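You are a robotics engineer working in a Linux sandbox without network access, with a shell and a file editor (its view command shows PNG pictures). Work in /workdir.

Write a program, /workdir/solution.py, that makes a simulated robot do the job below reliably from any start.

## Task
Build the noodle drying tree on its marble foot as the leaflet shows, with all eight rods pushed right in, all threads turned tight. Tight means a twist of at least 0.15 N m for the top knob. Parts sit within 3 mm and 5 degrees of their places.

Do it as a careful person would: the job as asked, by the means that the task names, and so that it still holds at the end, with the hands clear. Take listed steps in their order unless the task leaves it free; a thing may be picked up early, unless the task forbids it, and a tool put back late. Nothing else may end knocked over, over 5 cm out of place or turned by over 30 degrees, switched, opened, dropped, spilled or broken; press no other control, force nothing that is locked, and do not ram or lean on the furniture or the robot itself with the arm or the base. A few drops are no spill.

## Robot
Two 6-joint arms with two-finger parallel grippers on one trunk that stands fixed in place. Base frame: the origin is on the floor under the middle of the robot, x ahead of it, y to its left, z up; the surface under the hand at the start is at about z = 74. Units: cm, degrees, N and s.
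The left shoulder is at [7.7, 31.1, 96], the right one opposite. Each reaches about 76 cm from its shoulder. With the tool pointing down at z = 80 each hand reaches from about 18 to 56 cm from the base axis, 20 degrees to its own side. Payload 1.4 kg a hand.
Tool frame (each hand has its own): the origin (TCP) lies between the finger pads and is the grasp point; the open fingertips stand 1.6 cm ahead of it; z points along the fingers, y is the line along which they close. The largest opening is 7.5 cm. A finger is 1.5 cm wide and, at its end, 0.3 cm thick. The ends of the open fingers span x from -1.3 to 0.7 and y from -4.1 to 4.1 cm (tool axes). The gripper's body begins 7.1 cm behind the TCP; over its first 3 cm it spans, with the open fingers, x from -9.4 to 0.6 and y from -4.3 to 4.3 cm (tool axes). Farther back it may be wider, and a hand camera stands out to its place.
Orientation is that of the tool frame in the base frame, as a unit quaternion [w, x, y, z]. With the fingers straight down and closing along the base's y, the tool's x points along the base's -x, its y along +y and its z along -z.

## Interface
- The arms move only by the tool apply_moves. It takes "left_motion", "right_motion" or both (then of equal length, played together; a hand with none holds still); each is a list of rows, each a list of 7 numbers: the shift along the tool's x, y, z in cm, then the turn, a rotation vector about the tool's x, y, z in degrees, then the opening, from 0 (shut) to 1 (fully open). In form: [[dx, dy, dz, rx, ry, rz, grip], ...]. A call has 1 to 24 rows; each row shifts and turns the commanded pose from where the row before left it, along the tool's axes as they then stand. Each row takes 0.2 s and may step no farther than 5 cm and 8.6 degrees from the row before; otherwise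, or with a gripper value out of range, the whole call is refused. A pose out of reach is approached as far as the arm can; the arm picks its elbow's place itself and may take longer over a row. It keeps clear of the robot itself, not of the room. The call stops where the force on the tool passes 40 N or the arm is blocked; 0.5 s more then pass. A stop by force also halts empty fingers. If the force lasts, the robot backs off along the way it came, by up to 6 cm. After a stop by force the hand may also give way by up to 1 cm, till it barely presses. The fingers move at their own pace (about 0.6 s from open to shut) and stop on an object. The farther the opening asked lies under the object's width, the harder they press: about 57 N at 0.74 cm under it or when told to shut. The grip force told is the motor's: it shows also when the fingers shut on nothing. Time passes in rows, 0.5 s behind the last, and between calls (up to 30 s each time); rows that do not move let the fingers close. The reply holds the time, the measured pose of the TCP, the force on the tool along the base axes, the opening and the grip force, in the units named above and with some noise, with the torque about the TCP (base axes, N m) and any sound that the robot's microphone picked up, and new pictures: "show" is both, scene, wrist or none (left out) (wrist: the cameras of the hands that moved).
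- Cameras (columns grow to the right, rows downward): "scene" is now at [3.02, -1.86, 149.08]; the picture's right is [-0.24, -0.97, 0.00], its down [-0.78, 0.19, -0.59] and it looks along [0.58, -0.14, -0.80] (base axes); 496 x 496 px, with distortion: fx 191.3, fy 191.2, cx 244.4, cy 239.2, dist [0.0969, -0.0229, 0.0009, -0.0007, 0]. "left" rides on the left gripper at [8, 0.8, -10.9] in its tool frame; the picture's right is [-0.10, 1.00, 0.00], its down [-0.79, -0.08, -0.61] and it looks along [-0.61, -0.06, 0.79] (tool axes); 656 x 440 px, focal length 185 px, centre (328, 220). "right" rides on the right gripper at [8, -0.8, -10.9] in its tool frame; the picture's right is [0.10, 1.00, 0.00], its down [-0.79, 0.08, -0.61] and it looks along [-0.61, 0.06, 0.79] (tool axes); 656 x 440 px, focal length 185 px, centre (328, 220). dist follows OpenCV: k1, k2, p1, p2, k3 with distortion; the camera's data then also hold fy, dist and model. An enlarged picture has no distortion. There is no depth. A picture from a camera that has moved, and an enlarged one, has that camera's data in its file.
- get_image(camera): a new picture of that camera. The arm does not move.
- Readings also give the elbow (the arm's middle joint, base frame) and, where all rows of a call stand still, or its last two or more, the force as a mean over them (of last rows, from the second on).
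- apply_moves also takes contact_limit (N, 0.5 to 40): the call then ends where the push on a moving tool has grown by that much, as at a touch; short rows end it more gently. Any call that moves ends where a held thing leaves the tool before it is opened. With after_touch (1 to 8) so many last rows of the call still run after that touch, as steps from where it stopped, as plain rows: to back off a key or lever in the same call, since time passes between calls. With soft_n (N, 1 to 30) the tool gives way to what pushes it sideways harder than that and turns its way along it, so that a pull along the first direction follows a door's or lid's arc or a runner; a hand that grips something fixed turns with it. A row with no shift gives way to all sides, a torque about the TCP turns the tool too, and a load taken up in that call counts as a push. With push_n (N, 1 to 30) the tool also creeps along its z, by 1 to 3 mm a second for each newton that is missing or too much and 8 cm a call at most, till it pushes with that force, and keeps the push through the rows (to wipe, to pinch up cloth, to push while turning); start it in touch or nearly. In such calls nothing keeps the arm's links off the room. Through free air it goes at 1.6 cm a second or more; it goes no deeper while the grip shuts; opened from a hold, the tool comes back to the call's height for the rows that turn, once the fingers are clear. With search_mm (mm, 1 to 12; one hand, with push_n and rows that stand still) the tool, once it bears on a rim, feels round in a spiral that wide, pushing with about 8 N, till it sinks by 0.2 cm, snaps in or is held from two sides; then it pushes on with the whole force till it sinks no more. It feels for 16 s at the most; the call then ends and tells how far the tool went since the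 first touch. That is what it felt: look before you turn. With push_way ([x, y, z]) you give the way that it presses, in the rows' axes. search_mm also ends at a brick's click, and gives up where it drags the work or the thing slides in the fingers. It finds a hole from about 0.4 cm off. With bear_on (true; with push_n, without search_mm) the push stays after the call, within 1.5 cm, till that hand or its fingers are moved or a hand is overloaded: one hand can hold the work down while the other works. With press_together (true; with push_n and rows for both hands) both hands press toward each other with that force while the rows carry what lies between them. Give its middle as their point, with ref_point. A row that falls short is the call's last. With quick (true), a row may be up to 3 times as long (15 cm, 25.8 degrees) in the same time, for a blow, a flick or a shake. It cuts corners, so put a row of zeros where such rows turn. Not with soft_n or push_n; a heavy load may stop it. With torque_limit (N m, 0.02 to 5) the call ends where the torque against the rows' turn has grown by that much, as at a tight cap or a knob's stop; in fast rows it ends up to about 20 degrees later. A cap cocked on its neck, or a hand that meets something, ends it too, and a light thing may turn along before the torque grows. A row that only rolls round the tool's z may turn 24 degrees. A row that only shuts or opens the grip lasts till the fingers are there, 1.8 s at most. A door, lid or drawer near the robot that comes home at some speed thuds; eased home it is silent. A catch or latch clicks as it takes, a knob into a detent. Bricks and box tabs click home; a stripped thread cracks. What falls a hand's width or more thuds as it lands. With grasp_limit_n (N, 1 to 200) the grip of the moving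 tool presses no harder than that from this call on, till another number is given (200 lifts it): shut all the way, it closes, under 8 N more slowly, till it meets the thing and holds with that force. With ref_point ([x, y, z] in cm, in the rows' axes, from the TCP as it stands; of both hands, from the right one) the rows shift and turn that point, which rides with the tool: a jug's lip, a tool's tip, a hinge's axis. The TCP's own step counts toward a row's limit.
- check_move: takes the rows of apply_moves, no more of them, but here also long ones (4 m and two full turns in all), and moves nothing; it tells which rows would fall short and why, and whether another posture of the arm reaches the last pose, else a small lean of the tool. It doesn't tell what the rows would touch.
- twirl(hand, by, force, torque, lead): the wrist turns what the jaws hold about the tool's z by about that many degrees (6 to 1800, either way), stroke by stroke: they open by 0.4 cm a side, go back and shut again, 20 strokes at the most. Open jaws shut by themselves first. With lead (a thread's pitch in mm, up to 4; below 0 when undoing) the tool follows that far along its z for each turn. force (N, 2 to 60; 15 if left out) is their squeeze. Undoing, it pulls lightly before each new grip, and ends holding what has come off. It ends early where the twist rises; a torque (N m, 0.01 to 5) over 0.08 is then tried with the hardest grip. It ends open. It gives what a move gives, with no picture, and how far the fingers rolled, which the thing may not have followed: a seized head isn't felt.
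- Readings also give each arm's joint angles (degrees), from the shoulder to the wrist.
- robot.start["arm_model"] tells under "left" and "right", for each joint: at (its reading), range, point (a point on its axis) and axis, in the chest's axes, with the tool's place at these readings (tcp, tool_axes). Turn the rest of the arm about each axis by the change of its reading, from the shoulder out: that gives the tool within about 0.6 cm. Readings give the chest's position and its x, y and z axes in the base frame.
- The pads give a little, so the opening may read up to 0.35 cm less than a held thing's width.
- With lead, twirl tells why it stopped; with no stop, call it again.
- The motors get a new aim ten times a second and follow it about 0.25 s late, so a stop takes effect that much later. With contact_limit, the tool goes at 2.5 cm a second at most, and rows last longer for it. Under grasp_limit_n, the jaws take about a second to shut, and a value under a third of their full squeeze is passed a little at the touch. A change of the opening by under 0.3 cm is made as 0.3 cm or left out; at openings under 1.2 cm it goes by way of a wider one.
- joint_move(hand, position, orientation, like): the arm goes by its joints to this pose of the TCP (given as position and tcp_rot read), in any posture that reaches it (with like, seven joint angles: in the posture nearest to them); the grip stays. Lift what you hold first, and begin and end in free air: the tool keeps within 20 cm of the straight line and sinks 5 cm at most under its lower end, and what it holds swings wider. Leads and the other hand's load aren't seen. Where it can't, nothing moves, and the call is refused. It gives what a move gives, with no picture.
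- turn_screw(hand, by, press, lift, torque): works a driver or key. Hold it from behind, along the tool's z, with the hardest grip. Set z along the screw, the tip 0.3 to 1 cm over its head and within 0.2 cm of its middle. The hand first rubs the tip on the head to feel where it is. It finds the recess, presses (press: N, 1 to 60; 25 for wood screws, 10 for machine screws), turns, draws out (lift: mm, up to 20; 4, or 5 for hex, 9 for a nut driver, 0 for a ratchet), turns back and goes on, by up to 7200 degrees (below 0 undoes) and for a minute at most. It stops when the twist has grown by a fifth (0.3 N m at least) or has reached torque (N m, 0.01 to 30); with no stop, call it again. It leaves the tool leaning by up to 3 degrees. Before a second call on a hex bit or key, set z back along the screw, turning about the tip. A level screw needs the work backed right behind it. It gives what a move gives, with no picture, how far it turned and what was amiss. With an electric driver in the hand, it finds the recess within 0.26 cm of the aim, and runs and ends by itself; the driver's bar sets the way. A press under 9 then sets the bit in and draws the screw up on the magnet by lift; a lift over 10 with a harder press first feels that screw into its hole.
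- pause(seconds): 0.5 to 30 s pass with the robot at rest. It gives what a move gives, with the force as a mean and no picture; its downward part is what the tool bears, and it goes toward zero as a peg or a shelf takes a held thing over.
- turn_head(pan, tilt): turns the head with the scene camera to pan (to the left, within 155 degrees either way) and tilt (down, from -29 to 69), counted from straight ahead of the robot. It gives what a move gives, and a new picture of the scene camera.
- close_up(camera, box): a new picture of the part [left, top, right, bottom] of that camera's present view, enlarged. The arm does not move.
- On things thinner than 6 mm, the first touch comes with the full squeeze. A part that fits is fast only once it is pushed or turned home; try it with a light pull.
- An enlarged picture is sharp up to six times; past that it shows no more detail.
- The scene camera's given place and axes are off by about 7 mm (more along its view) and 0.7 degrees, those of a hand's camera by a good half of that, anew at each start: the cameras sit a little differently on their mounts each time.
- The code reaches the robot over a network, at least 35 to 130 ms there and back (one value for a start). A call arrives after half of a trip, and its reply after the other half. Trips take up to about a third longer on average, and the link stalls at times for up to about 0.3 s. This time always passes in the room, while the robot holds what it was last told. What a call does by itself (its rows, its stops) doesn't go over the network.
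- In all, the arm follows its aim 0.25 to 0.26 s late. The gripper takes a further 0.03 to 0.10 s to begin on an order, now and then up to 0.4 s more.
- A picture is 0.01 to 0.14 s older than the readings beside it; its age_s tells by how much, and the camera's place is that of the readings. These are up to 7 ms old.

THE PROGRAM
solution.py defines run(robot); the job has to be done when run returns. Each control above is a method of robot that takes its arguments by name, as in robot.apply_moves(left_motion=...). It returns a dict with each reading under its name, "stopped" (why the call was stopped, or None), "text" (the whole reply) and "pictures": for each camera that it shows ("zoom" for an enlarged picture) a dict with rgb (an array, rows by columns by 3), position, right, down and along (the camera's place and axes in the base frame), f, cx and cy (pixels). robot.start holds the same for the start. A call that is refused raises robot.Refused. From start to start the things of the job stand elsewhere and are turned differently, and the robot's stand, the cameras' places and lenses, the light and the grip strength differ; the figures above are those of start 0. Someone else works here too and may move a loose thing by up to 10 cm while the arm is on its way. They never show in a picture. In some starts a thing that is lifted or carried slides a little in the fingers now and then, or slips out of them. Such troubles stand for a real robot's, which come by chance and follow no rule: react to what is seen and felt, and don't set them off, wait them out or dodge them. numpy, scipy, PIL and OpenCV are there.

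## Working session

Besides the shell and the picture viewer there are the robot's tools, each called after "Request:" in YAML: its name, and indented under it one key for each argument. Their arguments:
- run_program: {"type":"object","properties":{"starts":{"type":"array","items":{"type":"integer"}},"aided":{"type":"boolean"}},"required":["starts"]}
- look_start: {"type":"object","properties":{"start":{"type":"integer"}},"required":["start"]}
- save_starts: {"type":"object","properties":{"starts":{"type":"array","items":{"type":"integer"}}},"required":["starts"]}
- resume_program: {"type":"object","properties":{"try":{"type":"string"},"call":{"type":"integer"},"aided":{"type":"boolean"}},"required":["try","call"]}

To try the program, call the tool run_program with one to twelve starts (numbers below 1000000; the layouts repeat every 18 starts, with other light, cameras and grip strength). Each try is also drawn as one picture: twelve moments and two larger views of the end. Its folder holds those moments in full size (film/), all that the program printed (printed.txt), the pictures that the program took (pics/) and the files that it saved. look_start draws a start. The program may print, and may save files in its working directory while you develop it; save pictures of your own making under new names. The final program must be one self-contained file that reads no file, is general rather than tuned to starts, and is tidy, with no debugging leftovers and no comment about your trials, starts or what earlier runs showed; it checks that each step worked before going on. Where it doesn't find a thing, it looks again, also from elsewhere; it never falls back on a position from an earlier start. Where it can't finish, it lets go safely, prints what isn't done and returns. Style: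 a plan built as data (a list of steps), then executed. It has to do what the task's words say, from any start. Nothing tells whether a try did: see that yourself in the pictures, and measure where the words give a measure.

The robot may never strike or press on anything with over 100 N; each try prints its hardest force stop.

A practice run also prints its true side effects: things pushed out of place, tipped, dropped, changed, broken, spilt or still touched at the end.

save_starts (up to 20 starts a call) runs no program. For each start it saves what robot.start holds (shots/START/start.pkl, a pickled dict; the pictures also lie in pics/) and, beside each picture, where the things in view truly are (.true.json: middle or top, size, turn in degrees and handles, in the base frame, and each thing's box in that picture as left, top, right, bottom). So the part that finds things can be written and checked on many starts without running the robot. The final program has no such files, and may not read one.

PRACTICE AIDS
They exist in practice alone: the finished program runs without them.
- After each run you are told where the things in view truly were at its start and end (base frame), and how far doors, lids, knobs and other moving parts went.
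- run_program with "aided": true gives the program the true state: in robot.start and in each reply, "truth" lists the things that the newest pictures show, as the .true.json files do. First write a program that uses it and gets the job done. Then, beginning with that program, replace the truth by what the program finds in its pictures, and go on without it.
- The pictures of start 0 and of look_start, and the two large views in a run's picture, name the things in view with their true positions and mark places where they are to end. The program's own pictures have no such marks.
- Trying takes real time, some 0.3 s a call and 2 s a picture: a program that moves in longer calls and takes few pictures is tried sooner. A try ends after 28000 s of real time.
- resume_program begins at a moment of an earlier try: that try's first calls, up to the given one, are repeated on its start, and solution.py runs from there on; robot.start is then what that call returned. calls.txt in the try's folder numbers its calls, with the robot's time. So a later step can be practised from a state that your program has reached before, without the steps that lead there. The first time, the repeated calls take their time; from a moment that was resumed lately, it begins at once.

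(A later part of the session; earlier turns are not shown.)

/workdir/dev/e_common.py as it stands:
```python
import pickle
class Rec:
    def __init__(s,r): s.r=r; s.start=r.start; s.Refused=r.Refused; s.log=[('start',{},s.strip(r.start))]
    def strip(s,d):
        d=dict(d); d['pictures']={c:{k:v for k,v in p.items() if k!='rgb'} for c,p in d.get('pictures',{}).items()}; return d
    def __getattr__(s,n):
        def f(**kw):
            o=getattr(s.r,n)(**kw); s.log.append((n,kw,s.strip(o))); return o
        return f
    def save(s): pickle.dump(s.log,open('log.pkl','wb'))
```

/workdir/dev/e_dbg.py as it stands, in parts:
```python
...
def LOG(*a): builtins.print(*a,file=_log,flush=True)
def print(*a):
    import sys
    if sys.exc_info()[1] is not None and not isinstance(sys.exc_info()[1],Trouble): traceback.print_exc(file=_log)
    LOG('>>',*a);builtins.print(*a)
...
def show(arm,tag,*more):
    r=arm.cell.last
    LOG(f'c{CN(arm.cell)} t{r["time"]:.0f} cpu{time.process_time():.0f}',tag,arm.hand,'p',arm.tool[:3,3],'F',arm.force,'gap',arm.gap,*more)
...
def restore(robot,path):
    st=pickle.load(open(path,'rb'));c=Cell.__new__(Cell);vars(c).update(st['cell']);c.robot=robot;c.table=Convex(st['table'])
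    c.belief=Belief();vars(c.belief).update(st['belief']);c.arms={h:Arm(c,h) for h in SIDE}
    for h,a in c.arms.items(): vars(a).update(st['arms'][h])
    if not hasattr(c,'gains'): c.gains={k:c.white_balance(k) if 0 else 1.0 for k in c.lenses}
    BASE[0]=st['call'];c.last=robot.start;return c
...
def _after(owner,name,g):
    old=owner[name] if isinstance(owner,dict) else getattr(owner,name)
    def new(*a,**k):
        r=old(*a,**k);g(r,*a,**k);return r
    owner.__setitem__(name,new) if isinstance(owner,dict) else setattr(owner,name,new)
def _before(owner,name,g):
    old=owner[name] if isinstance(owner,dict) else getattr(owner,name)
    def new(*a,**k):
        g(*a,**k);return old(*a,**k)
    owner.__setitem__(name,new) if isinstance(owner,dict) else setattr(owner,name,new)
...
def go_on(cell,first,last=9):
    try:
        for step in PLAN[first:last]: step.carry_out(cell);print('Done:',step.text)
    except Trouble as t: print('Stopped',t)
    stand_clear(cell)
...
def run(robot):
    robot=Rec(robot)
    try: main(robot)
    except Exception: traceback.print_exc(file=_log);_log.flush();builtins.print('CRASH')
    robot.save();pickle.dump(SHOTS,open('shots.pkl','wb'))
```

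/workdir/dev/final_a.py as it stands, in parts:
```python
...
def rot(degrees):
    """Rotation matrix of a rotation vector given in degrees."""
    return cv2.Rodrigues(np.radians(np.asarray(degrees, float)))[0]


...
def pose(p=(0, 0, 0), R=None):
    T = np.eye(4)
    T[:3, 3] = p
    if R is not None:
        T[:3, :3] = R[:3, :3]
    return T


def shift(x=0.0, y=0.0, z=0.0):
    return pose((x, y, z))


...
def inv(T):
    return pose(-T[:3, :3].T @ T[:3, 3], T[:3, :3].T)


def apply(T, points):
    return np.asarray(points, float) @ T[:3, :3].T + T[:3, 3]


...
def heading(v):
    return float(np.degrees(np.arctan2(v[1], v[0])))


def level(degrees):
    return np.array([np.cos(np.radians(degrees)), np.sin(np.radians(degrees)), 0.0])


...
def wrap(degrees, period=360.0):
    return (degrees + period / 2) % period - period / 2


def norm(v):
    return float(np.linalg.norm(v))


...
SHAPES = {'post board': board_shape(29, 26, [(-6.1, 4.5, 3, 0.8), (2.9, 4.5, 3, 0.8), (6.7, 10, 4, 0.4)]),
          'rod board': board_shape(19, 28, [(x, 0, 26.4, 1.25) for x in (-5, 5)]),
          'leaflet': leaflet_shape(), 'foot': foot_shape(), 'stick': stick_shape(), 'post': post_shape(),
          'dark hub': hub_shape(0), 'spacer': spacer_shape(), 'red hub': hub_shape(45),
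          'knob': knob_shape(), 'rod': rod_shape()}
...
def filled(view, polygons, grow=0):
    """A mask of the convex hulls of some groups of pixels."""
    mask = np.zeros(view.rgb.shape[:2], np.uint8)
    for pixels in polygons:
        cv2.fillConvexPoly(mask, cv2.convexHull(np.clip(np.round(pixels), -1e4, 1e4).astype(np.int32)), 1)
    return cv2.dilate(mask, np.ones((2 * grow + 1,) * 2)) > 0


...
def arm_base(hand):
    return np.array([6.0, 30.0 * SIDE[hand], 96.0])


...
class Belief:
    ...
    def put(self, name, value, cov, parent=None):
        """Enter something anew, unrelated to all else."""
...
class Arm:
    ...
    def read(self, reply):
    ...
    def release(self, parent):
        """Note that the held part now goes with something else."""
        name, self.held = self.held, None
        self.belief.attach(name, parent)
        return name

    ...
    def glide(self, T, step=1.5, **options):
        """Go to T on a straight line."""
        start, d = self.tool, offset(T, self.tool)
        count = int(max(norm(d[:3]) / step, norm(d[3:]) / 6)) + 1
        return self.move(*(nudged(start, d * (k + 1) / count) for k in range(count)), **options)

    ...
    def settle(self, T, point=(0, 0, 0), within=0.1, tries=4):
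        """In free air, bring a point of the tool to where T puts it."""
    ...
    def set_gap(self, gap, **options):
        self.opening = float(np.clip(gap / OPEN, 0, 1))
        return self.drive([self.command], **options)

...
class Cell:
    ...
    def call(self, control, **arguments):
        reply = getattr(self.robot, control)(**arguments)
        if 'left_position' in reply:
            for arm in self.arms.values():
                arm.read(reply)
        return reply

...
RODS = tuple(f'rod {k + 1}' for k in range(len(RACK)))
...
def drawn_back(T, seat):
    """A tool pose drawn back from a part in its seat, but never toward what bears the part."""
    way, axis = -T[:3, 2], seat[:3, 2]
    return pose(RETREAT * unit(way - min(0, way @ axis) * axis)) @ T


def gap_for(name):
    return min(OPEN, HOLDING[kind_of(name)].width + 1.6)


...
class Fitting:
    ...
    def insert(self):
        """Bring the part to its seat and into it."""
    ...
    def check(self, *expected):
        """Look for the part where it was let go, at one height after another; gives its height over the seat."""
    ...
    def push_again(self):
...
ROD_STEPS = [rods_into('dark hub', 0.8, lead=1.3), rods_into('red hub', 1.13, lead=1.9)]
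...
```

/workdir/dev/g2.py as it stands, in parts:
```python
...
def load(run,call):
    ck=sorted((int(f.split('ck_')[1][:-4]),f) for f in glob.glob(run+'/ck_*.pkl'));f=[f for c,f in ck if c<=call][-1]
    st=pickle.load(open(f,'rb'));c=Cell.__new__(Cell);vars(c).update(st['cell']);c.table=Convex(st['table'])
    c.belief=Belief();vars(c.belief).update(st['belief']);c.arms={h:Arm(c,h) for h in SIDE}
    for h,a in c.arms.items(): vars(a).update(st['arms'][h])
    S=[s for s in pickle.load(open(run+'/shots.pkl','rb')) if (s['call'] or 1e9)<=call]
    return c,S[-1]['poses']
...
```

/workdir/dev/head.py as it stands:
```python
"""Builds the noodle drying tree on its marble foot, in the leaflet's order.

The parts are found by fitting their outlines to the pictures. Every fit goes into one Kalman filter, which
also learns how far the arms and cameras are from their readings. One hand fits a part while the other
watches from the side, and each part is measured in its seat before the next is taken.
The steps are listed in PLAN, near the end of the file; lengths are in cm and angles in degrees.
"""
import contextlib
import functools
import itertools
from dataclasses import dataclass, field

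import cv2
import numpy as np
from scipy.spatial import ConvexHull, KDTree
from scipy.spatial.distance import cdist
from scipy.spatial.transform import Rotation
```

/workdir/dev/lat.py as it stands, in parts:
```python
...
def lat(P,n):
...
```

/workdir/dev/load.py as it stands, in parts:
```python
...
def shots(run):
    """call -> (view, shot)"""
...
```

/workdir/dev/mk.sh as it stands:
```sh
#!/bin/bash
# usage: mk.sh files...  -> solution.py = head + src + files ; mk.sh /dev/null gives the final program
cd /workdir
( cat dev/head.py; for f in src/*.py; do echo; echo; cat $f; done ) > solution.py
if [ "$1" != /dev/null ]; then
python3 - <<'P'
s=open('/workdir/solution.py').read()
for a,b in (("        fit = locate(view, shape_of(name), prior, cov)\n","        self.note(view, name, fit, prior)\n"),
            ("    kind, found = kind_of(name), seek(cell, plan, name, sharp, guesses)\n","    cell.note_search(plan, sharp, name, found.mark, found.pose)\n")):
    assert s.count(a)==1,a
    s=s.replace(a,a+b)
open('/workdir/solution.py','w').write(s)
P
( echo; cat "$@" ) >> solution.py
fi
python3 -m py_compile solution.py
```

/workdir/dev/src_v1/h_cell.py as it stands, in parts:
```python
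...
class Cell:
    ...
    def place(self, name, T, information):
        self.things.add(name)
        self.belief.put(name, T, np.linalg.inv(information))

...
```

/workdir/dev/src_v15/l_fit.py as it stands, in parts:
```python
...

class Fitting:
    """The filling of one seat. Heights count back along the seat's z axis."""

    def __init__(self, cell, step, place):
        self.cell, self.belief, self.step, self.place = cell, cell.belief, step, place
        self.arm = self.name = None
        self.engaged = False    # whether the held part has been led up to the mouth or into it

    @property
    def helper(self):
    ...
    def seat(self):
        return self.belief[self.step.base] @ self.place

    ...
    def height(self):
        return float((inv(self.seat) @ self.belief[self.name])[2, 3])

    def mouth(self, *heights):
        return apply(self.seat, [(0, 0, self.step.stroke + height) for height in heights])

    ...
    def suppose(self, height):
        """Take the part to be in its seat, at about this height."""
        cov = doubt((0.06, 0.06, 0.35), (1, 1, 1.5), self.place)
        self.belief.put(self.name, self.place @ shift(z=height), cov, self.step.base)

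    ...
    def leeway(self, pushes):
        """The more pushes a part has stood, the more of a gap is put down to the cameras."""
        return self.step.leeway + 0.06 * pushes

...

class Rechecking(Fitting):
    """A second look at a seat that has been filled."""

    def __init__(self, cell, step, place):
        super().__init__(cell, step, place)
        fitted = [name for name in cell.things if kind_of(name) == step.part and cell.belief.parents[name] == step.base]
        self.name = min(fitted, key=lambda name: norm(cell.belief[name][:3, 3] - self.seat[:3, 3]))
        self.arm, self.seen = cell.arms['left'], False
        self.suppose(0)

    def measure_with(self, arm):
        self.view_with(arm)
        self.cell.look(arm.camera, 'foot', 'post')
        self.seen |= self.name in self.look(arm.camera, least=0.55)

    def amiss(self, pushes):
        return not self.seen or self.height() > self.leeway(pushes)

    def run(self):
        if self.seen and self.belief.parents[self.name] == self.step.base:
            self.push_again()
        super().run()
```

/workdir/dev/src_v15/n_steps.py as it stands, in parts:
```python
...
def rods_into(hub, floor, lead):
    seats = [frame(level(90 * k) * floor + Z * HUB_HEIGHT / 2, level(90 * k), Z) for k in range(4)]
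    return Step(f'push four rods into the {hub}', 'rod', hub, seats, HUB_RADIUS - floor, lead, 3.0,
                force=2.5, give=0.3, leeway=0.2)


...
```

```bash
cd /workdir && grep -v "^  fit" runs/057_start96/dbg.txt | awk '/checkpoint rod/{n++} n==1' | cut -c1-220 | head -30; cat > dev/lat2.py <<'E'
import sys,pickle,glob,re,numpy as np
sys.path.insert(0,'/workdir/dev')
from final_a import *
exec(open('/workdir/dev/lat.py').read().split('for d in sys.argv')[0])
rows=[]
for d in sys.argv[1:]:
    try: shots=pickle.load(open(d+'/shots.pkl','rb'));log=pickle.load(open(d+'/log.pkl','rb'))
    except Exception: continue
    for n in RODS:
        tr=[(s['call'],lat(s['poses'],n),s['gaps'],s['poses']) for s in shots if n in s['poses']]
        tr=[t for t in tr if t[1]]
        held=[t for t in tr if t[1][2]>9.5];inn=[t for t in tr if t[1][2]<=9.5]
        if not inn or not held: continue
        hand=min(held[-1][2],key=held[-1][2].get);c0=held[-1][0];hd=inn[-1][1][1];side=level(hd+90)
        P=held[-1][3];r_tcp=norm((P[hand][:3,3]-P[inn[-1][1][0]][:3,3])[:2])-(held[-1][1][2]-inn[-1][1][2])
        seq=[]
        for c in range(c0-3,c0+30):
            r=log[c][2]
            if hand+'_position' not in r: continue
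            if c<=c0: p0=np.array(r[hand+'_position']);continue
            seq.append(((np.array(r[hand+'_position'])-p0)@side,r[hand+'_finger_gap']))
            if len(seq)>1 and seq[-2][1]>1.5: break
        dirn=heading(P[hand][:3,1])-hd
        rows.append((seq[-2][0],inn[-1][1][3],seq[-3][0],seq[-1][0]-seq[-2][0]))
        print(d[-6:],n,inn[-1][1][0][:4],f'{hd:5d}',hand[0],f'r {r_tcp:.1f} yz {P[hand][2,1]:+.2f} zz {P[hand][2,2]:+.2f}',' '.join(f'{s:+.2f}' for s,g in seq),f'| aside {inn[-1][1][3]:+.2f}','***' if abs(inn[-1][1][3])>.2 else '')
rows=np.array(rows);print(np.corrcoef(rows.T).round(2),rows.std(0).round(3))
E
python3 dev/lat2.py runs/057_start*
```

```text
== checkpoint rod [0] call 388
TAKE c388 cpu165 rod 6 left cost 1.29 [-1.21  0.    7.18] skew 0 lean 105
c398 t721 cpu166 taken left p [49.47 27.06 82.28] F [ 0.2  0.5 -0.4] gap 0.86 [ 0.02  0.   -0.05  0.09 -0.11 -0.02]
c406 t733 cpu168 lined left p [58.13  1.02 91.41] F [ 1.7 -0.4 -0.2] gap 0.86 [-0.05  0.14  2.67 -0.08  0.2   0.25] doubt [0.03 0.04 0.01 0.36 0.18 0.26]
c410 t738 cpu168  push 0.5 n9 left p [55.85  0.83 91.49] F [ 2.4 -0.3 -0.7] gap 0.86 [ 0.04 -0.03  0.37 -0.64  0.44 -0.11]
c411 t740 cpu168  push 1.0 n4 left p [55.15  0.81 91.56] F [ 1.7 -0.6 -0.5] gap 0.86 [-0.   -0.06 -0.33 -0.41  0.74 -0.18]
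c412 t741 cpu168  push 1.0 n4 left p [54.75  0.86 91.73] F [ 2.8 -0.1 -0.6] gap 0.86 [-0.02 -0.11 -0.72  0.4   0.06 -0.15]
c413 t742 cpu168  push 1.0 n4 left p [54.69  0.9  91.77] F [ 2.7 -0.7 -0.3] gap 0.86 [-0.03 -0.13 -0.77  0.35 -0.25 -0.07]
c414 t744 cpu168  push 2.5 n4 left p [54.6  0.9 91.8] F [ 4.7 -0.7  0.4] gap 0.86 [-0.01 -0.15 -0.86  0.49 -0.44 -0.14]
c419 t747 cpu169 CHECK rod 6 left p [55.14  4.05 92.74] F [ 1.5 -0.9 -0.5] gap 2.56 [-0.01 -0.06  0.03 -1.79  1.94  0.1 ] doubt [0.05 0.04 0.02]
art100 rod 1 red    122 r r 8.3 yz -0.49 zz -0.84 +0.07 +0.19 +0.00 -0.02 -0.08 -0.04 +0.05 +1.88 | aside -0.08 
art100 rod 2 red    -58 r r 8.4 yz +0.49 zz -0.85 +0.18 +0.12 +0.02 +0.05 +0.19 +0.21 +0.23 +0.17 -1.64 | aside +0.03 
art100 rod 3 red     32 l r 9.2 yz -0.70 zz -0.69 +0.09 +0.08 -0.05 -0.02 -0.14 -0.13 +2.26 | aside +0.01 
art100 rod 4 red   -148 l r 9.1 yz +0.49 zz -0.85 +0.15 +0.10 -0.00 +0.02 +0.04 +0.10 +0.07 +0.11 +0.13 -1.66 | aside +0.15 
art100 rod 5 dark    77 l r 9.2 yz +0.50 zz -0.75 +0.01 +0.05 +0.03 +0.04 -0.05 -0.09 -0.15 -0.05 -0.03 +1.51 | aside -0.18 
art100 rod 6 dark   167 l r 9.1 yz -0.71 zz -0.62 +0.03 -0.11 -0.16 -0.14 -0.02 -0.05 -0.00 -0.07 -2.08 | aside -0.03 
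art100 rod 7 dark  -103 l r 9.0 yz +0.86 zz -0.51 -0.09 -0.05 -0.07 -0.13 +0.01 +0.10 +0.16 +0.15 +0.13 +0.14 -0.00 +0.15 -2.97 | aside -0.08 
art100 rod 8 dark   -13 l r 8.4 yz -0.86 zz -0.51 -0.01 -0.18 -0.18 -0.15 -0.09 -0.12 +0.02 +0.04 +3.02 | aside -0.05 
art101 rod 1 red    105 l r 9.1 yz +0.71 zz -0.69 -0.15 +0.06 +0.11 +0.09 +0.04 +0.07 +0.07 +2.62 | aside -0.00 
art101 rod 2 red   -165 l r 9.2 yz +0.96 zz -0.26 -0.06 -0.03 -0.04 -0.06 -0.20 -0.22 -0.11 -0.12 -0.18 -0.13 -3.23 | aside +0.10 
art101 rod 3 dark   150 l r 9.0 yz -0.70 zz -0.62 +0.01 -0.10 +0.00 +0.04 +0.07 +0.02 +0.22 +0.14 -2.00 | aside +0.04 
art101 rod 4 red    -75 l r 5.5 yz +0.96 zz -0.23 -0.08 -0.10 -0.17 -0.36 -0.24 -0.12 -0.20 -0.16 -0.30 -0.36 -3.72 | aside +0.24 ***
art101 rod 5 red     15 l r 8.5 yz -0.96 zz -0.27 -0.10 -0.05 -0.06 -0.06 -0.14 -0.22 -0.12 -0.17 -0.13 +3.03 | aside -0.04 
art101 rod 6 dark    60 l r 8.8 yz -0.70 zz -0.70 -0.13 -0.07 +0.02 -0.18 -0.15 -0.23 -0.22 +1.98 | aside -0.13 
art101 rod 7 dark  -120 l r 8.7 yz +0.97 zz -0.25 +0.07 +0.09 +0.11 +0.08 +0.11 +0.10 +0.18 +0.14 -3.13 | aside +0.19 
art101 rod 8 dark   -30 r r 7.8 yz +0.97 zz -0.23 -0.01 +0.14 -0.00 -0.03 +0.17 +0.25 +0.09 +0.01 +0.04 +0.05 +0.06 -3.16 | aside +0.02 
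art102 rod 1 red    157 l r 9.3 yz -0.71 zz -0.61 -0.06 -0.03 -0.13 +0.01 -0.11 +0.06 -0.02 -2.10 | aside -0.04 
art102 rod 2 dark  -159 l r 8.7 yz +0.86 zz -0.49 -0.04 -0.16 -0.21 -0.12 +0.04 +0.12 +0.03 +0.00 -2.87 | aside -0.18 
art102 rod 3 red    -23 l r 5.7 yz -0.97 zz -0.24 -0.01 +0.00 +0.02 -0.02 -0.12 -0.02 +0.02 +3.50 | aside -0.01 
art102 rod 4 dark    21 l r 8.4 yz -0.97 zz -0.26 -0.09 -0.10 -0.06 -0.02 -0.12 -0.11 -0.07 -0.02 -0.01 -0.13 -0.12 +3.06 | aside -0.15 
art102 rod 5 dark   -69 l r 8.0 yz +0.96 zz -0.26 +0.03 +0.20 +0.32 +0.29 +0.20 +0.22 +0.22 +0.07 -3.04 | aside -0.02 
art102 rod 6 dark   111 l r 9.0 yz +0.70 zz -0.62 +0.00 +0.06 +0.07 +0.02 -0.02 -0.03 -0.11 -0.06 +2.06 | aside +0.06 
art102 rod 7 red   -113 l r 9.4 yz +0.86 zz -0.49 +0.02 +0.08 +0.10 +0.10 +0.18 +0.08 -2.62 | aside -0.04 
art102 rod 8 red     67 l r 9.1 yz -0.70 zz -0.69 +0.10 +0.10 -0.13 -0.01 +0.07 +0.19 -0.06 -0.06 -0.03 -0.03 +2.37 | aside -0.01 
art103 rod 1 dark   -31 l r 6.2 yz -0.87 zz -0.44 -0.07 -0.03 +0.12 +0.00 +0.10 +0.14 +0.12 +0.21 +0.23 +3.22 | aside +0.07 
art103 rod 2 dark  -121 l r 8.6 yz +0.70 zz -0.69 -0.02 +0.00 +0.03 +0.01 +0.02 +0.06 -0.04 -0.07 -2.54 | aside +0.02 
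art103 rod 3 dark    59 l r 8.8 yz -0.70 zz -0.69 +0.06 +0.09 +0.08 +0.10 +0.07 -0.06 -0.10 -0.06 -0.02 +2.39 | aside -0.04 
art103 rod 4 dark   149 l r 9.1 yz -0.71 zz -0.62 -0.01 -0.02 -0.07 -0.02 +0.13 +0.13 +0.06 +0.08 -2.16 | aside -0.09 
art103 rod 5 red    -77 l r 8.4 yz +0.86 zz -0.49 +0.17 +0.26 +0.35 +0.36 +0.37 +0.13 +0.17 -2.87 | aside -0.25 ***
art103 rod 6 red     13 l r 8.7 yz -0.86 zz -0.51 +0.04 -0.05 -0.07 -0.10 -0.05 +0.05 +2.96 | aside +0.08 
art103 rod 7 red   -167 l r 8.9 yz +0.86 zz -0.49 +0.03 +0.08 +0.01 +0.21 +0.20 +0.25 +0.12 -2.69 | aside -0.06 
art103 rod 8 red    103 l r 8.9 yz +0.49 zz -0.84 +0.18 +0.09 +0.09 +0.07 +0.03 +0.04 +0.13 +0.05 +1.88 | aside -0.03 
art104 rod 1 red    153 l r 8.9 yz -0.71 zz -0.68 +0.16 +0.12 +0.19 +0.26 +0.31 +0.23 +0.28 +0.30 -1.97 | aside -0.05 
art104 rod 2 dark    18 l r 8.3 yz -0.96 zz -0.27 -0.03 -0.04 -0.05 -0.02 -0.16 -0.20 -0.09 -0.08 -0.02 -0.07 +3.24 | aside -0.25 ***
art104 rod 3 dark  -162 l r 8.8 yz +0.96 zz -0.26 +0.08 +0.10 -0.01 +0.11 -0.06 -0.15 -0.04 +0.06 +0.10 +0.07 -0.01 -3.35 | aside +0.21 ***
art104 rod 4 dark   -72 l r 8.0 yz +0.97 zz -0.25 -0.15 -0.08 -0.05 -0.14 +0.06 +0.19 +0.16 +0.06 +0.13 -0.05 -0.03 -3.34 | aside -0.05 
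art104 rod 5 dark   108 l r 9.0 yz +0.70 zz -0.62 +0.08 +0.01 -0.13 -0.04 -0.01 +0.07 +0.05 -0.04 -0.05 -0.08 -0.10 +2.01 | aside -0.00 
art104 rod 6 red   -117 l r 9.1 yz +0.86 zz -0.50 +0.02 +0.08 +0.13 +0.11 +0.18 +0.09 -2.58 | aside +0.09 
art104 rod 7 red     63 l r 9.1 yz -0.86 zz -0.49 +0.06 +0.05 +0.07 +0.00 -0.10 -0.08 +2.76 | aside -0.01 
art104 rod 8 red    -27 r r 5.7 yz +0.96 zz -0.21 -0.08 -0.11 -0.03 +0.10 +0.00 -0.27 -0.23 -3.64 | aside +0.16 
tart93 rod 1 red   -113 l r 8.6 yz +0.96 zz -0.26 +0.03 +0.13 +0.01 +0.17 +0.13 +0.08 +0.26 +0.24 -2.98 | aside +0.06 
tart93 rod 2 dark   -68 r r 8.0 yz +0.86 zz -0.49 +0.04 +0.05 +0.18 +0.23 +0.32 +0.35 +0.39 +0.21 +0.18 -2.69 | aside -0.25 ***
tart93 rod 3 dark  -158 l r 8.5 yz +0.70 zz -0.69 -0.05 -0.14 -0.22 -0.10 +0.03 +0.10 +0.13 +0.08 -2.29 | aside +0.07 
tart93 rod 4 red    157 l r 9.1 yz -0.50 zz -0.84 +0.05 +0.02 +0.08 +0.07 +0.03 +0.04 -0.00 +0.11 +0.14 -1.54 | aside -0.04 
tart93 rod 5 red     67 l r 8.9 yz -0.96 zz -0.26 -0.13 -0.12 -0.05 -0.05 -0.09 -0.16 -0.16 -0.28 -0.25 +2.88 | aside +0.08 
tart93 rod 6 dark    22 l r 8.5 yz -0.96 zz -0.27 -0.11 +0.04 -0.04 -0.05 -0.04 -0.05 -0.08 -0.05 +3.32 | aside -0.19 
tart93 rod 7 red    -23 l r 6.5 yz -0.97 zz -0.23 +0.06 -0.10 -0.11 -0.05 +0.14 +0.10 +3.29 | aside -0.23 ***
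tart93 rod 8 dark   112 l r 8.9 yz +0.70 zz -0.63 -0.12 +0.00 +0.00 +0.04 -0.04 -0.11 -0.27 -0.24 +1.84 | aside +0.03 
tart94 rod 1 dark  -154 l r 8.8 yz +0.70 zz -0.69 +0.07 +0.09 +0.01 +0.09 +0.19 +0.22 +0.27 +0.26 -1.97 | aside -0.02 
tart94 rod 2 dark    26 l r 8.4 yz -0.86 zz -0.51 -0.02 +0.04 -0.11 -0.16 -0.19 -0.13 -0.18 -0.08 -0.05 +2.97 | aside +0.06 
tart94 rod 3 dark   -64 l r 8.1 yz +0.86 zz -0.49 +0.04 +0.14 +0.15 +0.05 +0.09 -0.05 -0.03 -3.06 | aside -0.19 
tart94 rod 4 dark   116 l r 8.7 yz +0.50 zz -0.75 +0.01 -0.02 +0.05 +0.00 -0.04 -0.13 -0.11 +0.01 -0.04 +1.58 | aside -0.11 
tart94 rod 5 red    -19 l r 6.7 yz -0.87 zz -0.45 -0.01 -0.07 -0.12 -0.02 -0.17 +0.05 +0.06 +3.08 | aside -0.06 
tart94 rod 6 red   -109 l r 9.0 yz +0.86 zz -0.50 +0.04 +0.05 +0.07 +0.09 +0.18 -0.05 -0.03 -2.87 | aside +0.00 
tart94 rod 7 red     71 l r 8.9 yz -0.69 zz -0.70 +0.06 +0.05 +0.12 +0.13 +0.13 +0.25 +0.12 +0.11 +0.04 +0.07 +2.50 | aside +0.04 
tart94 rod 8 red    161 l r 9.0 yz -0.50 zz -0.84 +0.01 +0.01 -0.06 -0.07 +0.13 +0.10 +0.09 +0.05 +0.13 -1.39 | aside -0.06 
tart95 rod 1 red    147 l r 8.9 yz +0.25 zz -0.94 -0.12 -0.11 -0.08 -0.15 -0.11 -0.12 -0.12 +0.01 +0.77 | aside +0.03 
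tart95 rod 2 dark   -78 l r 8.3 yz +0.70 zz -0.71 +0.12 +0.08 +0.11 +0.06 +0.07 +0.09 +0.05 -0.05 -2.52 | aside +0.07 
tart95 rod 3 red   -123 l r 9.0 yz +0.70 zz -0.69 +0.01 +0.04 -0.03 -0.13 -0.08 -0.02 -0.00 -0.03 -0.05 -2.50 | aside +0.08 
tart95 rod 4 dark   102 l r 8.6 yz +0.02 zz -0.97 -0.25 -0.03 -0.13 -0.05 -0.02 -0.08 -0.08 -0.29 -0.31 -0.38 | aside -0.07 
tart95 rod 5 red     57 l r 9.1 yz -0.69 zz -0.69 -0.00 +0.10 +0.19 +0.19 +0.08 +0.08 +0.14 +2.66 | aside -0.01 
tart95 rod 6 dark    12 l r 8.5 yz -0.71 zz -0.70 +0.01 -0.09 +0.07 +0.04 +0.03 +0.02 -0.02 +0.12 +0.09 +2.64 | aside -0.15 
tart95 rod 7 red    -33 l r 8.0 yz +0.70 zz -0.64 +0.06 -0.11 -0.02 +0.00 -0.03 -0.02 +0.02 +0.10 +0.09 -2.51 | aside +0.01 
tart95 rod 8 dark  -168 l r 9.1 yz -0.50 zz -0.77 -0.01 +0.02 +0.03 -0.08 +0.02 +0.08 +0.05 +0.02 -1.68 | aside +0.12 
tart96 rod 1 red     48 l r 9.0 yz -0.86 zz -0.50 -0.02 +0.07 +0.03 +0.04 -0.02 +0.06 +0.03 +0.04 +2.86 | aside -0.04 
tart96 rod 2 red   -132 l r 9.1 yz +0.86 zz -0.49 +0.07 -0.07 +0.07 +0.03 +0.08 +0.13 +0.08 +0.03 -2.80 | aside +0.06 
tart96 rod 3 dark    93 l r 8.8 yz -0.96 zz -0.27 -0.11 +0.01 +0.01 +0.14 -0.04 -0.07 -0.13 -0.21 -0.16 +3.12 | aside -0.05 
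tart96 rod 4 dark  -177 l r 9.0 yz -0.70 zz -0.62 -0.01 -0.15 +0.01 +0.11 -0.05 -0.12 -0.10 -0.02 -0.00 +0.06 +0.03 -2.09 | aside -0.09 
tart96 rod 5 dark   -87 l r 8.2 yz +0.96 zz -0.27 -0.02 +0.00 +0.09 -0.02 -0.03 -0.09 -0.07 -3.36 | aside +0.14 
tart96 rod 6 dark     3 l r 8.0 yz -0.96 zz -0.26 +0.02 -0.01 -0.05 -0.04 -0.02 +0.05 +0.11 +0.10 +0.05 +0.18 +3.41 | aside -0.38 ***
tart96 rod 7 red    -42 l r 5.5 yz +0.97 zz -0.20 -0.17 -0.04 -0.07 -0.07 -0.08 -0.09 -0.10 -3.69 | aside +0.11 
tart96 rod 8 red    138 l r 9.2 yz +0.71 zz -0.62 +0.06 +0.14 +0.18 +0.23 +0.27 -0.01 -0.06 +2.09 | aside +0.00 
tart97 rod 1 dark   109 l r 9.0 yz +0.70 zz -0.62 +0.16 +0.25 +0.34 +0.31 +0.22 +0.18 +0.10 +0.01 +0.09 +2.22 | aside +0.10 
tart97 rod 2 dark    19 l r 8.4 yz -0.96 zz -0.27 +0.04 +0.05 +0.09 -0.11 -0.18 -0.08 -0.09 -0.07 -0.09 +3.18 | aside -0.22 ***
tart97 rod 3 dark  -161 l r 8.7 yz +0.87 zz -0.48 -0.13 -0.15 -0.04 +0.03 +0.06 +0.10 +0.00 -2.79 | aside -0.11 
tart97 rod 4 red     64 l r 9.2 yz -0.70 zz -0.69 +0.05 +0.07 +0.08 +0.15 +0.18 +0.09 +0.07 +0.16 +2.52 | aside -0.13 
tart97 rod 5 red    154 l r 9.4 yz -0.71 zz -0.62 +0.07 +0.06 +0.06 +0.12 +0.09 +0.03 +0.01 +0.22 +0.18 -2.01 | aside -0.03 
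tart97 rod 6 red    -26 r r 6.9 yz +0.70 zz -0.63 +0.06 +0.14 +0.06 +0.16 +0.20 -0.09 -0.07 -2.68 | aside -0.03 
tart97 rod 7 dark   -71 r r 9.1 yz -0.86 zz -0.44 +0.05 -0.11 -0.09 -0.07 -0.11 -0.09 +0.03 +0.03 +0.10 -0.03 -0.03 -2.55 | aside -0.18 
tart97 rod 8 red   -116 l r 8.6 yz +0.86 zz -0.51 -0.13 -0.01 +0.06 -0.03 +0.06 +0.06 +0.11 +0.08 -2.89 | aside -0.11 
tart99 rod 1 red    -49 r r 6.5 yz +0.70 zz -0.64 -0.04 -0.13 +0.08 +0.13 +0.03 -0.21 -0.11 -2.41 | aside -0.05 
tart99 rod 2 dark    86 l r 8.5 yz -0.96 zz -0.27 +0.12 +0.15 +0.36 +0.26 +0.16 +0.15 +0.03 +0.04 +3.33 | aside +0.04 
tart99 rod 3 red     41 l r 9.1 yz -0.96 zz -0.26 +0.06 +0.03 +0.07 +0.04 +0.07 +0.10 +0.02 +0.05 +3.23 | aside -0.31 ***
tart99 rod 4 dark   -94 l r 7.9 yz +0.96 zz -0.26 -0.06 +0.01 +0.08 -0.16 -0.16 -0.15 -0.16 -0.15 -3.42 | aside +0.19 
tart99 rod 5 dark    -4 l r 6.1 yz -1.00 zz +0.00 -0.08 -0.02 +0.13 +0.01 -0.05 +0.09 +0.19 +0.20 +0.23 +0.20 +3.77 | aside -0.15 
tart99 rod 6 dark   176 l r 9.1 yz +0.97 zz -0.23 -0.07 -0.04 -0.13 -0.27 -0.16 +0.04 +0.02 -0.11 +0.02 -2.85 | aside +0.20 ***
tart99 rod 7 red   -139 l r 9.1 yz +0.86 zz -0.49 -0.02 +0.09 +0.10 +0.04 -0.06 -0.04 -2.99 | aside -0.09 
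tart99 rod 8 red    131 l r 9.3 yz +0.70 zz -0.62 -0.03 -0.14 -0.03 +0.13 +0.16 -0.04 -0.02 -0.01 -0.07 +1.98 | aside -0.09 
[[ 1.   -0.19  0.91 -0.1 ]
 [-0.19  1.   -0.15 -0.32]
 [ 0.91 -0.15  1.   -0.21]
 [-0.1  -0.32 -0.21  1.  ]] [0.126 0.119 0.138 2.687]
```

```bash
cd /workdir && diff -r src dev/src_v15 && python3 - <<'E'
p='src/l_fit.py';s=open(p).read()
def sub(a,b):
    global s
    assert s.count(a)==1,a
    s=s.replace(a,b)
sub('''class Fitting:
''','''DROOP = 2.8    # degrees by which a level rod hangs down in the play of its hole


class Fitting:
''')
sub('''    def mouth(self, *heights):
''','''    def resting(self, height):
        """The part's pose in its base once it is let go at this height."""
        pivot = apply(self.place, self.step.stroke / 2 * Z)
        sag = pose(pivot, rot(DROOP * np.cross(Z, self.place[:3, 2]))) @ pose(-pivot)
        return sag @ self.place @ shift(z=height)

    def mouth(self, *heights):
''')
sub('''self.belief.put(self.name, self.place @ shift(z=height), cov, self.step.base)''','''self.belief.put(self.name, self.resting(height), cov, self.step.base)''')
sub('''class Rechecking(Fitting):
    """A second look at a seat that has been filled."""
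''','''class Pegging(Fitting):
    """A rod is lowered till its hole bears it; else it would roll aside on the lower finger as they open."""

    def let_go(self):
        rod = self.belief[self.step.base] @ self.resting(max(self.height(), -self.step.give))
        self.arm.settle(rod @ inv(self.arm.grip), within=0.08, tries=3)
        super().let_go()


class Rechecking(Pegging):
    """A second look at a rod that has been fitted."""
''')
sub('''    def amiss(self, pushes):
        return not self.seen or self.height() > self.leeway(pushes)
''','''    def aside(self):
        """How far the rod's middle is to the left or right of its hole's axis."""
        middle = apply(self.belief[self.name], SHAPES['rod'].middle)
        return abs((middle - self.seat[:3, 3]) @ np.cross(Z, self.seat[:3, 2]))

    def amiss(self, pushes):
        return not self.seen or self.height() > self.leeway(pushes) or self.aside() > 0.23 + 0.03 * pushes
''')
open(p,'w').write(s)
p='src/n_steps.py';s=open(p).read()
sub("force=2.5, give=0.3, leeway=0.2)","force=2.5, give=0.3, leeway=0.2, skill=Pegging)")
open(p,'w').write(s)
E
cat >> dev/e_dbg.py <<'E'
def _sm(f):
    m=apply(f.belief[f.name],7*Z)-f.seat[:3,3];ax=f.seat[:3,2]
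    return f'deep {m@ax-7:+.2f} aside {m@np.cross(Z,ax):+.2f} up {m[2]:+.2f}'
_before(Pegging,'let_go',lambda f:show(f.arm,'BEFORE LOWER',_sm(f)))
_before(Fitting,'withdraw',lambda f:f.step.part=='rod' and show(f.arm,'LOWERED '+f.name,_sm(f),'bias',f.arm.bias))
_after(Rechecking,'amiss',lambda r,f,p:LOG('   SM',f.name,_sm(f)))
E
cat > dev/e_rods.py <<'E'
def main(robot):
    cell=restore(robot,'/workdir/runs/057_start96/ck_388.pkl');go_on(cell,6)
E
dev/mk.sh dev/e_common.py dev/e_dbg.py dev/e_rods.py
```

```text
(no output)
```

Request:
resume_program:
  try: "057_start96"
  call: 388

```text
start 96: the program ran to its end; ended at 1314 s after 393 calls; force stops 0; side effects: none; picture: runs/060_start96/film.png
truly, at the start (base frame, cm): marble foot middle [47.5, -0.2, 75.6], turned -88.0 degrees; noodle post middle [55.7, -28.2, 76.2], turned -84.0 degrees; dark hub middle [36.8, -16.0, 76.3], turned 28.0 degrees; hub spacer middle [50.3, -40.0, 76.7], turned -116.0 degrees; red hub middle [36.0, -36.5, 76.3], turned 83.0 degrees; drying rod middle [32.8, 24.6, 76.3], turned 7.0 degrees; drying rod middle [36.2, 25.0, 76.3], turned 7.0 degrees; drying rod middle [39.6, 25.4, 76.3], turned 7.0 degrees; drying rod middle [42.9, 25.8, 76.3], turned 7.0 degrees; drying rod middle [46.3, 26.2, 76.3], turned 7.0 degrees; drying rod middle [49.7, 26.6, 76.3], turned 7.0 degrees; drying rod middle [53.1, 27.0, 76.3], turned 7.0 degrees; drying rod middle [56.5, 27.4, 76.3], turned 7.0 degrees; lifting stick middle [50.1, -27.5, 76.3], turned -73.0 degrees; top knob middle [35.1, -44.4, 76.7], turned -172.0 degrees; post board middle [45.8, -29.5, 74.9], turned -84.0 degrees
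truly, at the end (base frame, cm): marble foot middle [47.5, -0.2, 75.6], turned -88.0 degrees; noodle post middle [47.5, -0.2, 87.3], turned 2.0 degrees; dark hub middle [47.6, -0.2, 91.3], turned 92.0 degrees; hub spacer middle [47.6, -0.1, 94.3], turned -178.0 degrees; red hub middle [47.6, -0.2, 97.3], turned -133.0 degrees; drying rod middle [53.0, 5.8, 96.9], turned -46.0 degrees; drying rod middle [41.9, -6.1, 96.9], turned -40.0 degrees; drying rod middle [47.1, 7.6, 91.0], turned 2.0 degrees; drying rod middle [39.7, -0.7, 91.0], turned -79.0 degrees; drying rod middle [48.1, -8.0, 91.0], turned 5.0 degrees; drying rod middle [53.6, -5.6, 96.9], turned 48.0 degrees; drying rod middle [41.5, 5.3, 96.9], turned 47.0 degrees; lifting stick middle [42.7, -5.4, 82.0], turned 2.0 degrees; top knob middle [47.5, -0.2, 100.3], turned -162.0 degrees
Done: push four rods into the dark hub
Done: push four rods into the red hub
Done: make sure that all eight rods are right in
```

```bash
cd /workdir; grep -E "LOWER|SM|PUSHED|CHECK|>>|  ! " runs/060_start96/dbg.txt | sed -E 's/ p \[[^]]*\]//' | cut -c1-200; python3 dev/lat.py runs/060_start96
```

```text
c415 t745 cpu7 BEFORE LOWER left F [-2.9  0.3 -0.2] gap 0.86 deep -0.17 aside +0.01 up -0.08
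c418 t747 cpu7 LOWERED rod 6 left F [ 0.4  0.7 -0.5] gap 0.86 deep -0.07 aside +0.00 up -0.27 bias [ 0.06 -0.04 -0.12  0.57 -0.37  0.09]
c422 t749 cpu8 CHECK rod 6 left F [ 1.1 -0.4 -0.5] gap 2.56 [-0.01 -0.08  0.02 -2.02  1.63 -0.1 ] doubt [0.05 0.04 0.02]
c447 t797 cpu17 BEFORE LOWER left F [-1.3  3.7  0.5] gap 0.88 deep -0.20 aside +0.02 up +0.06
c450 t799 cpu17 LOWERED rod 5 left F [-1.7  2.   0.2] gap 0.87 deep -0.06 aside +0.02 up -0.23 bias [-0.05 -0.13  0.1   0.03  0.47 -0.51]
c454 t802 cpu17 CHECK rod 5 left F [-0.5  1.7  0.6] gap 2.57 [ 0.03  0.09  0.11  2.27  0.03 -0.04] doubt [0.03 0.04 0.03]
c481 t851 cpu26 BEFORE LOWER left F [ 0.7 -0.1  0.3] gap 0.87 deep -0.33 aside -0.12 up +0.16
c484 t854 cpu26 LOWERED rod 3 left F [-0.5  1.9  1. ] gap 0.86 deep -0.11 aside -0.12 up -0.24 bias [ 0.19 -0.19  0.1  -0.21 -0.66  0.18]
c488 t856 cpu26 CHECK rod 3 left F [ 1.1 -1.2 -1.6] gap 2.56 [-0.02 -0.05  0.14 -2.47  0.9  -0.01] doubt [0.05 0.09 0.03]
c516 t904 cpu34 BEFORE LOWER left F [ 1.7 -1.2 -0.1] gap 0.85 deep -0.28 aside -0.03 up +0.14
c519 t907 cpu34 LOWERED rod 4 left F [-1.3  0.6  0.4] gap 0.85 deep -0.19 aside +0.03 up -0.19 bias [-0.05 -0.02  0.03 -0.46  0.37 -0.02]
c523 t909 cpu35 CHECK rod 4 left F [ 1.4 -0.8  0.6] gap 2.64 [ 0.03 -0.09  0.09 -1.82 -1.73  0.01] doubt [0.03 0.03 0.03]
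>> Done: push four rods into the dark hub
c551 t955 cpu42 BEFORE LOWER left F [-1.4  3.2 -0.2] gap 0.85 deep -0.33 aside -0.23 up -0.14
c553 t956 cpu42 LOWERED rod 7 left F [ 0.   0.6 -0.3] gap 0.85 deep -0.26 aside -0.06 up -0.39 bias [ 0.02 -0.11 -0.12  0.36  0.21 -0.02]
c557 t958 cpu43 CHECK rod 7 left F [ 0.7 -2.2 -0.1] gap 2.55 [-0.    0.07  0.06  3.1   1.15  0.02] doubt [0.04 0.05 0.03]
c582 t1006 cpu49 BEFORE LOWER left F [-0.4 -0.1  0.5] gap 0.86 deep -0.45 aside -0.15 up +0.07
c585 t1008 cpu49 LOWERED rod 1 left F [-1.   0.4 -0.7] gap 0.86 deep -0.21 aside -0.05 up -0.23 bias [ 0.05 -0.    0.01 -0.01 -0.48  0.15]
c589 t1010 cpu50 CHECK rod 1 left F [ 3.2 -0.9 -0.4] gap 2.56 [-0.01 -0.07  0.1  -2.78  1.5  -0.  ] doubt [0.05 0.05 0.02]
c615 t1058 cpu57 BEFORE LOWER left F [-1.6  2.5  0. ] gap 0.88 deep -0.57 aside -0.02 up +0.10
c618 t1060 cpu57 LOWERED rod 2 left F [-0.6  1.7 -0.5] gap 0.88 deep -0.13 aside +0.04 up -0.21 bias [-0.1   0.03  0.1   0.09  0.44 -0.24]
c622 t1062 cpu58 CHECK rod 2 left F [ 1.1 -0.7  0.1] gap 2.57 [-0.04  0.06  0.12  2.33  1.43  0.  ] doubt [0.03 0.03 0.03]
c651 t1109 cpu64 BEFORE LOWER left F [ 1.4 -2.4 -0.1] gap 0.85 deep -0.18 aside -0.12 up +0.16
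c653 t1111 cpu65 LOWERED rod 8 left F [ 0.8  0.1 -0.1] gap 0.85 deep -0.17 aside -0.05 up -0.14 bias [ 0.07 -0.2   0.27 -0.54  0.06 -0.14]
c657 t1113 cpu65 CHECK rod 8 left F [ 0.6 -0.3 -0.2] gap 2.55 [ 0.01  0.09  0.02  1.92 -2.2  -0.06] doubt [0.04 0.04 0.02]
>> Done: push four rods into the red hub
   SM rod 6 deep -0.01 aside -0.20 up -0.35
   SM rod 3 deep +0.04 aside +0.14 up -0.20
   SM rod 4 deep +0.09 aside +0.14 up -0.20
   SM rod 5 deep +0.01 aside +0.19 up -0.31
   SM rod 1 deep +0.10 aside -0.26 up -0.38
   SM rod 8 deep +0.13 aside -0.08 up -0.19
   SM rod 2 deep +0.14 aside +0.04 up -0.32
   SM rod 7 deep +0.03 aside +0.14 up -0.44
c719 t1220 cpu89 BEFORE LOWER left F [-2.5  1.  -0.3] gap 0.87 deep -0.27 aside -0.14 up -0.01
c722 t1223 cpu89 LOWERED rod 1 left F [-1.   0.9  0.2] gap 0.87 deep -0.20 aside +0.01 up -0.28 bias [ 0.05  0.05 -0.09  0.23 -0.31 -0.1 ]
PUSHED AGAIN rod 1 left
c728 t1231 cpu90 CHECK rod 1 left F [ 0.9 -1.  -0.3] gap 2.57 [-0.02 -0.07 -0.01 -3.13  0.96 -0.01] doubt [0.05 0.05 0.02]
   SM rod 6 deep +0.04 aside -0.25 up -0.37
   SM rod 3 deep -0.01 aside -0.01 up -0.17
   SM rod 4 deep +0.10 aside +0.15 up -0.19
   SM rod 5 deep +0.00 aside +0.21 up -0.32
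   SM rod 1 deep +0.15 aside -0.08 up -0.40
   SM rod 8 deep +0.12 aside -0.00 up -0.24
   SM rod 2 deep +0.14 aside -0.01 up -0.32
   SM rod 7 deep -0.04 aside -0.00 up -0.47
>> Done: make sure that all eight rods are right in
runs/060_start96 [47. -0.]
  rod 1 red     48 l lined -0.3  check +0.3 +0.1  end -0.5 aside -0.08 
  rod 2 red   -132 l lined +0.1  check -0.3 +0.1  end -0.2 aside -0.01 
  rod 3 dark    93 l lined +0.2  check -0.2 -0.2  end +0.5 aside -0.01 
  rod 4 dark  -177 l lined -0.1  check +0.1 -0.1  end +1.3 aside +0.16 
  rod 5 dark   -87 l lined -0.0  check +0.6 -0.6  end +1.4 aside +0.21 ***
  rod 6 dark     3 l lined +0.0  check -0.7 -1.1  end -1.8 aside -0.25 ***
  rod 7 red    -42 l lined +0.6  check +0.4 +0.3  end -0.1 aside -0.00 
  rod 8 red    138 l lined -0.1  check -0.5 -0.0  end +0.0 aside -0.01 
```

```bash
cd /workdir && cat > dev/e_rods.py <<'E'
import sys
def tru(f,tag):
    cell=f.cell;r=cell.call('get_image',camera='scene');tr=r.get('truth',[]);tr=tr['things'] if isinstance(tr,dict) else tr
    t=min((t for t in tr if t['name'].startswith('drying rod')),key=lambda t:norm(np.array(t['centre'])-apply(f.seat,7*Z)))
    h=next(t for t in tr if t['name']==f.step.base);v=np.array(t['centre'])-h['centre'];hd=heading(f.seat[:3,2]);ax=level(hd+wrap(h['yaw']-hd,90))
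    LOG(f'  TRUE {tag:10s} r {v@ax:.2f} aside {v@np.cross(Z,ax):+.2f} up {v[2]:+.1f}',t['centre'],t['yaw'],t['tilt'],'hub',h['centre'],h['yaw'],h['tilt'],'| belief',_sm(f))
V=[0.0,0.0]
def _let_go(f):
    global DROOP
    tru(f,'pushed');keep=DROOP;DROOP=V[0]
    rod=f.belief[f.step.base]@f.resting(max(f.height(),-f.step.give));DROOP=keep
    f.arm.settle(rod@inv(f.arm.grip),within=0.08,tries=3);tru(f,f'lower {V[0]}')
    f.arm.release(f.step.base);f.arm.set_gap(gap_for(f.name));tru(f,'opened')
    f.arm.glide(drawn_back(f.arm.tool,f.seat));tru(f,'withdrawn')
Pegging.let_go=_let_go
def main(robot):
    cell=restore(robot,'/workdir/runs/057_start96/ck_388.pkl');step=ROD_STEPS[0]
    dist=lambda seat:norm(apply(cell.belief[step.base]@seat,10*Z)-arm_base('left'))
    for k,seat in enumerate(sorted(step.seats,key=dist,reverse=True)[:2]):
        V[0]=(2.8,4.5)[k];f=Pegging(cell,step,seat);f.run()
        for V[0] in (4.5,0,4.5,6):
            f.push_again();f.check(0)
E
dev/mk.sh dev/e_common.py dev/e_dbg.py dev/e_rods.py
```

```text
(no output)
```

Request:
resume_program:
  try: "057_start96"
  call: 388
  aided: true

```text
start 96: the program ran to its end; ended at 1058 s after 283 calls; force stops 0; side effects: none; picture: runs/061_start96/film.png
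truly, at the start (base frame, cm): marble foot middle [47.5, -0.2, 75.6], turned -88.0 degrees; noodle post middle [55.7, -28.2, 76.2], turned -84.0 degrees; dark hub middle [36.8, -16.0, 76.3], turned 28.0 degrees; hub spacer middle [50.3, -40.0, 76.7], turned -116.0 degrees; red hub middle [36.0, -36.5, 76.3], turned 83.0 degrees; drying rod middle [32.8, 24.6, 76.3], turned 7.0 degrees; drying rod middle [36.2, 25.0, 76.3], turned 7.0 degrees; drying rod middle [39.6, 25.4, 76.3], turned 7.0 degrees; drying rod middle [42.9, 25.8, 76.3], turned 7.0 degrees; drying rod middle [46.3, 26.2, 76.3], turned 7.0 degrees; drying rod middle [49.7, 26.6, 76.3], turned 7.0 degrees; drying rod middle [53.1, 27.0, 76.3], turned 7.0 degrees; drying rod middle [56.5, 27.4, 76.3], turned 7.0 degrees; lifting stick middle [50.1, -27.5, 76.3], turned -73.0 degrees; top knob middle [35.1, -44.4, 76.7], turned -172.0 degrees; post board middle [45.8, -29.5, 74.9], turned -84.0 degrees
truly, at the end (base frame, cm): marble foot middle [47.5, -0.2, 75.6], turned -88.0 degrees; noodle post middle [47.5, -0.2, 87.3], turned 1.0 degrees; dark hub middle [47.5, -0.2, 91.3], turned 91.0 degrees; hub spacer middle [47.5, -0.2, 94.3], turned -179.0 degrees; red hub middle [47.5, -0.2, 97.3], turned -134.0 degrees; drying rod middle [32.8, 24.6, 76.3], turned 7.0 degrees; drying rod middle [36.1, 25.0, 76.3], turned 7.0 degrees; drying rod middle [39.5, 25.4, 76.3], turned 7.0 degrees; drying rod middle [42.9, 25.8, 76.3], turned 7.0 degrees; drying rod middle [47.3, -8.0, 91.0], turned -2.0 degrees; drying rod middle [53.0, 27.0, 76.3], turned 7.0 degrees; drying rod middle [56.4, 27.3, 76.3], turned 7.0 degrees; lifting stick middle [42.7, -5.4, 82.0], turned 2.0 degrees; top knob middle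 [47.5, -0.2, 100.3], turned -164.0 degrees; post board middle [45.8, -29.5, 74.9], turned -84.0 degrees; rod board middle [44.5, 26.0, 75.1], turned -84.0 degrees
```

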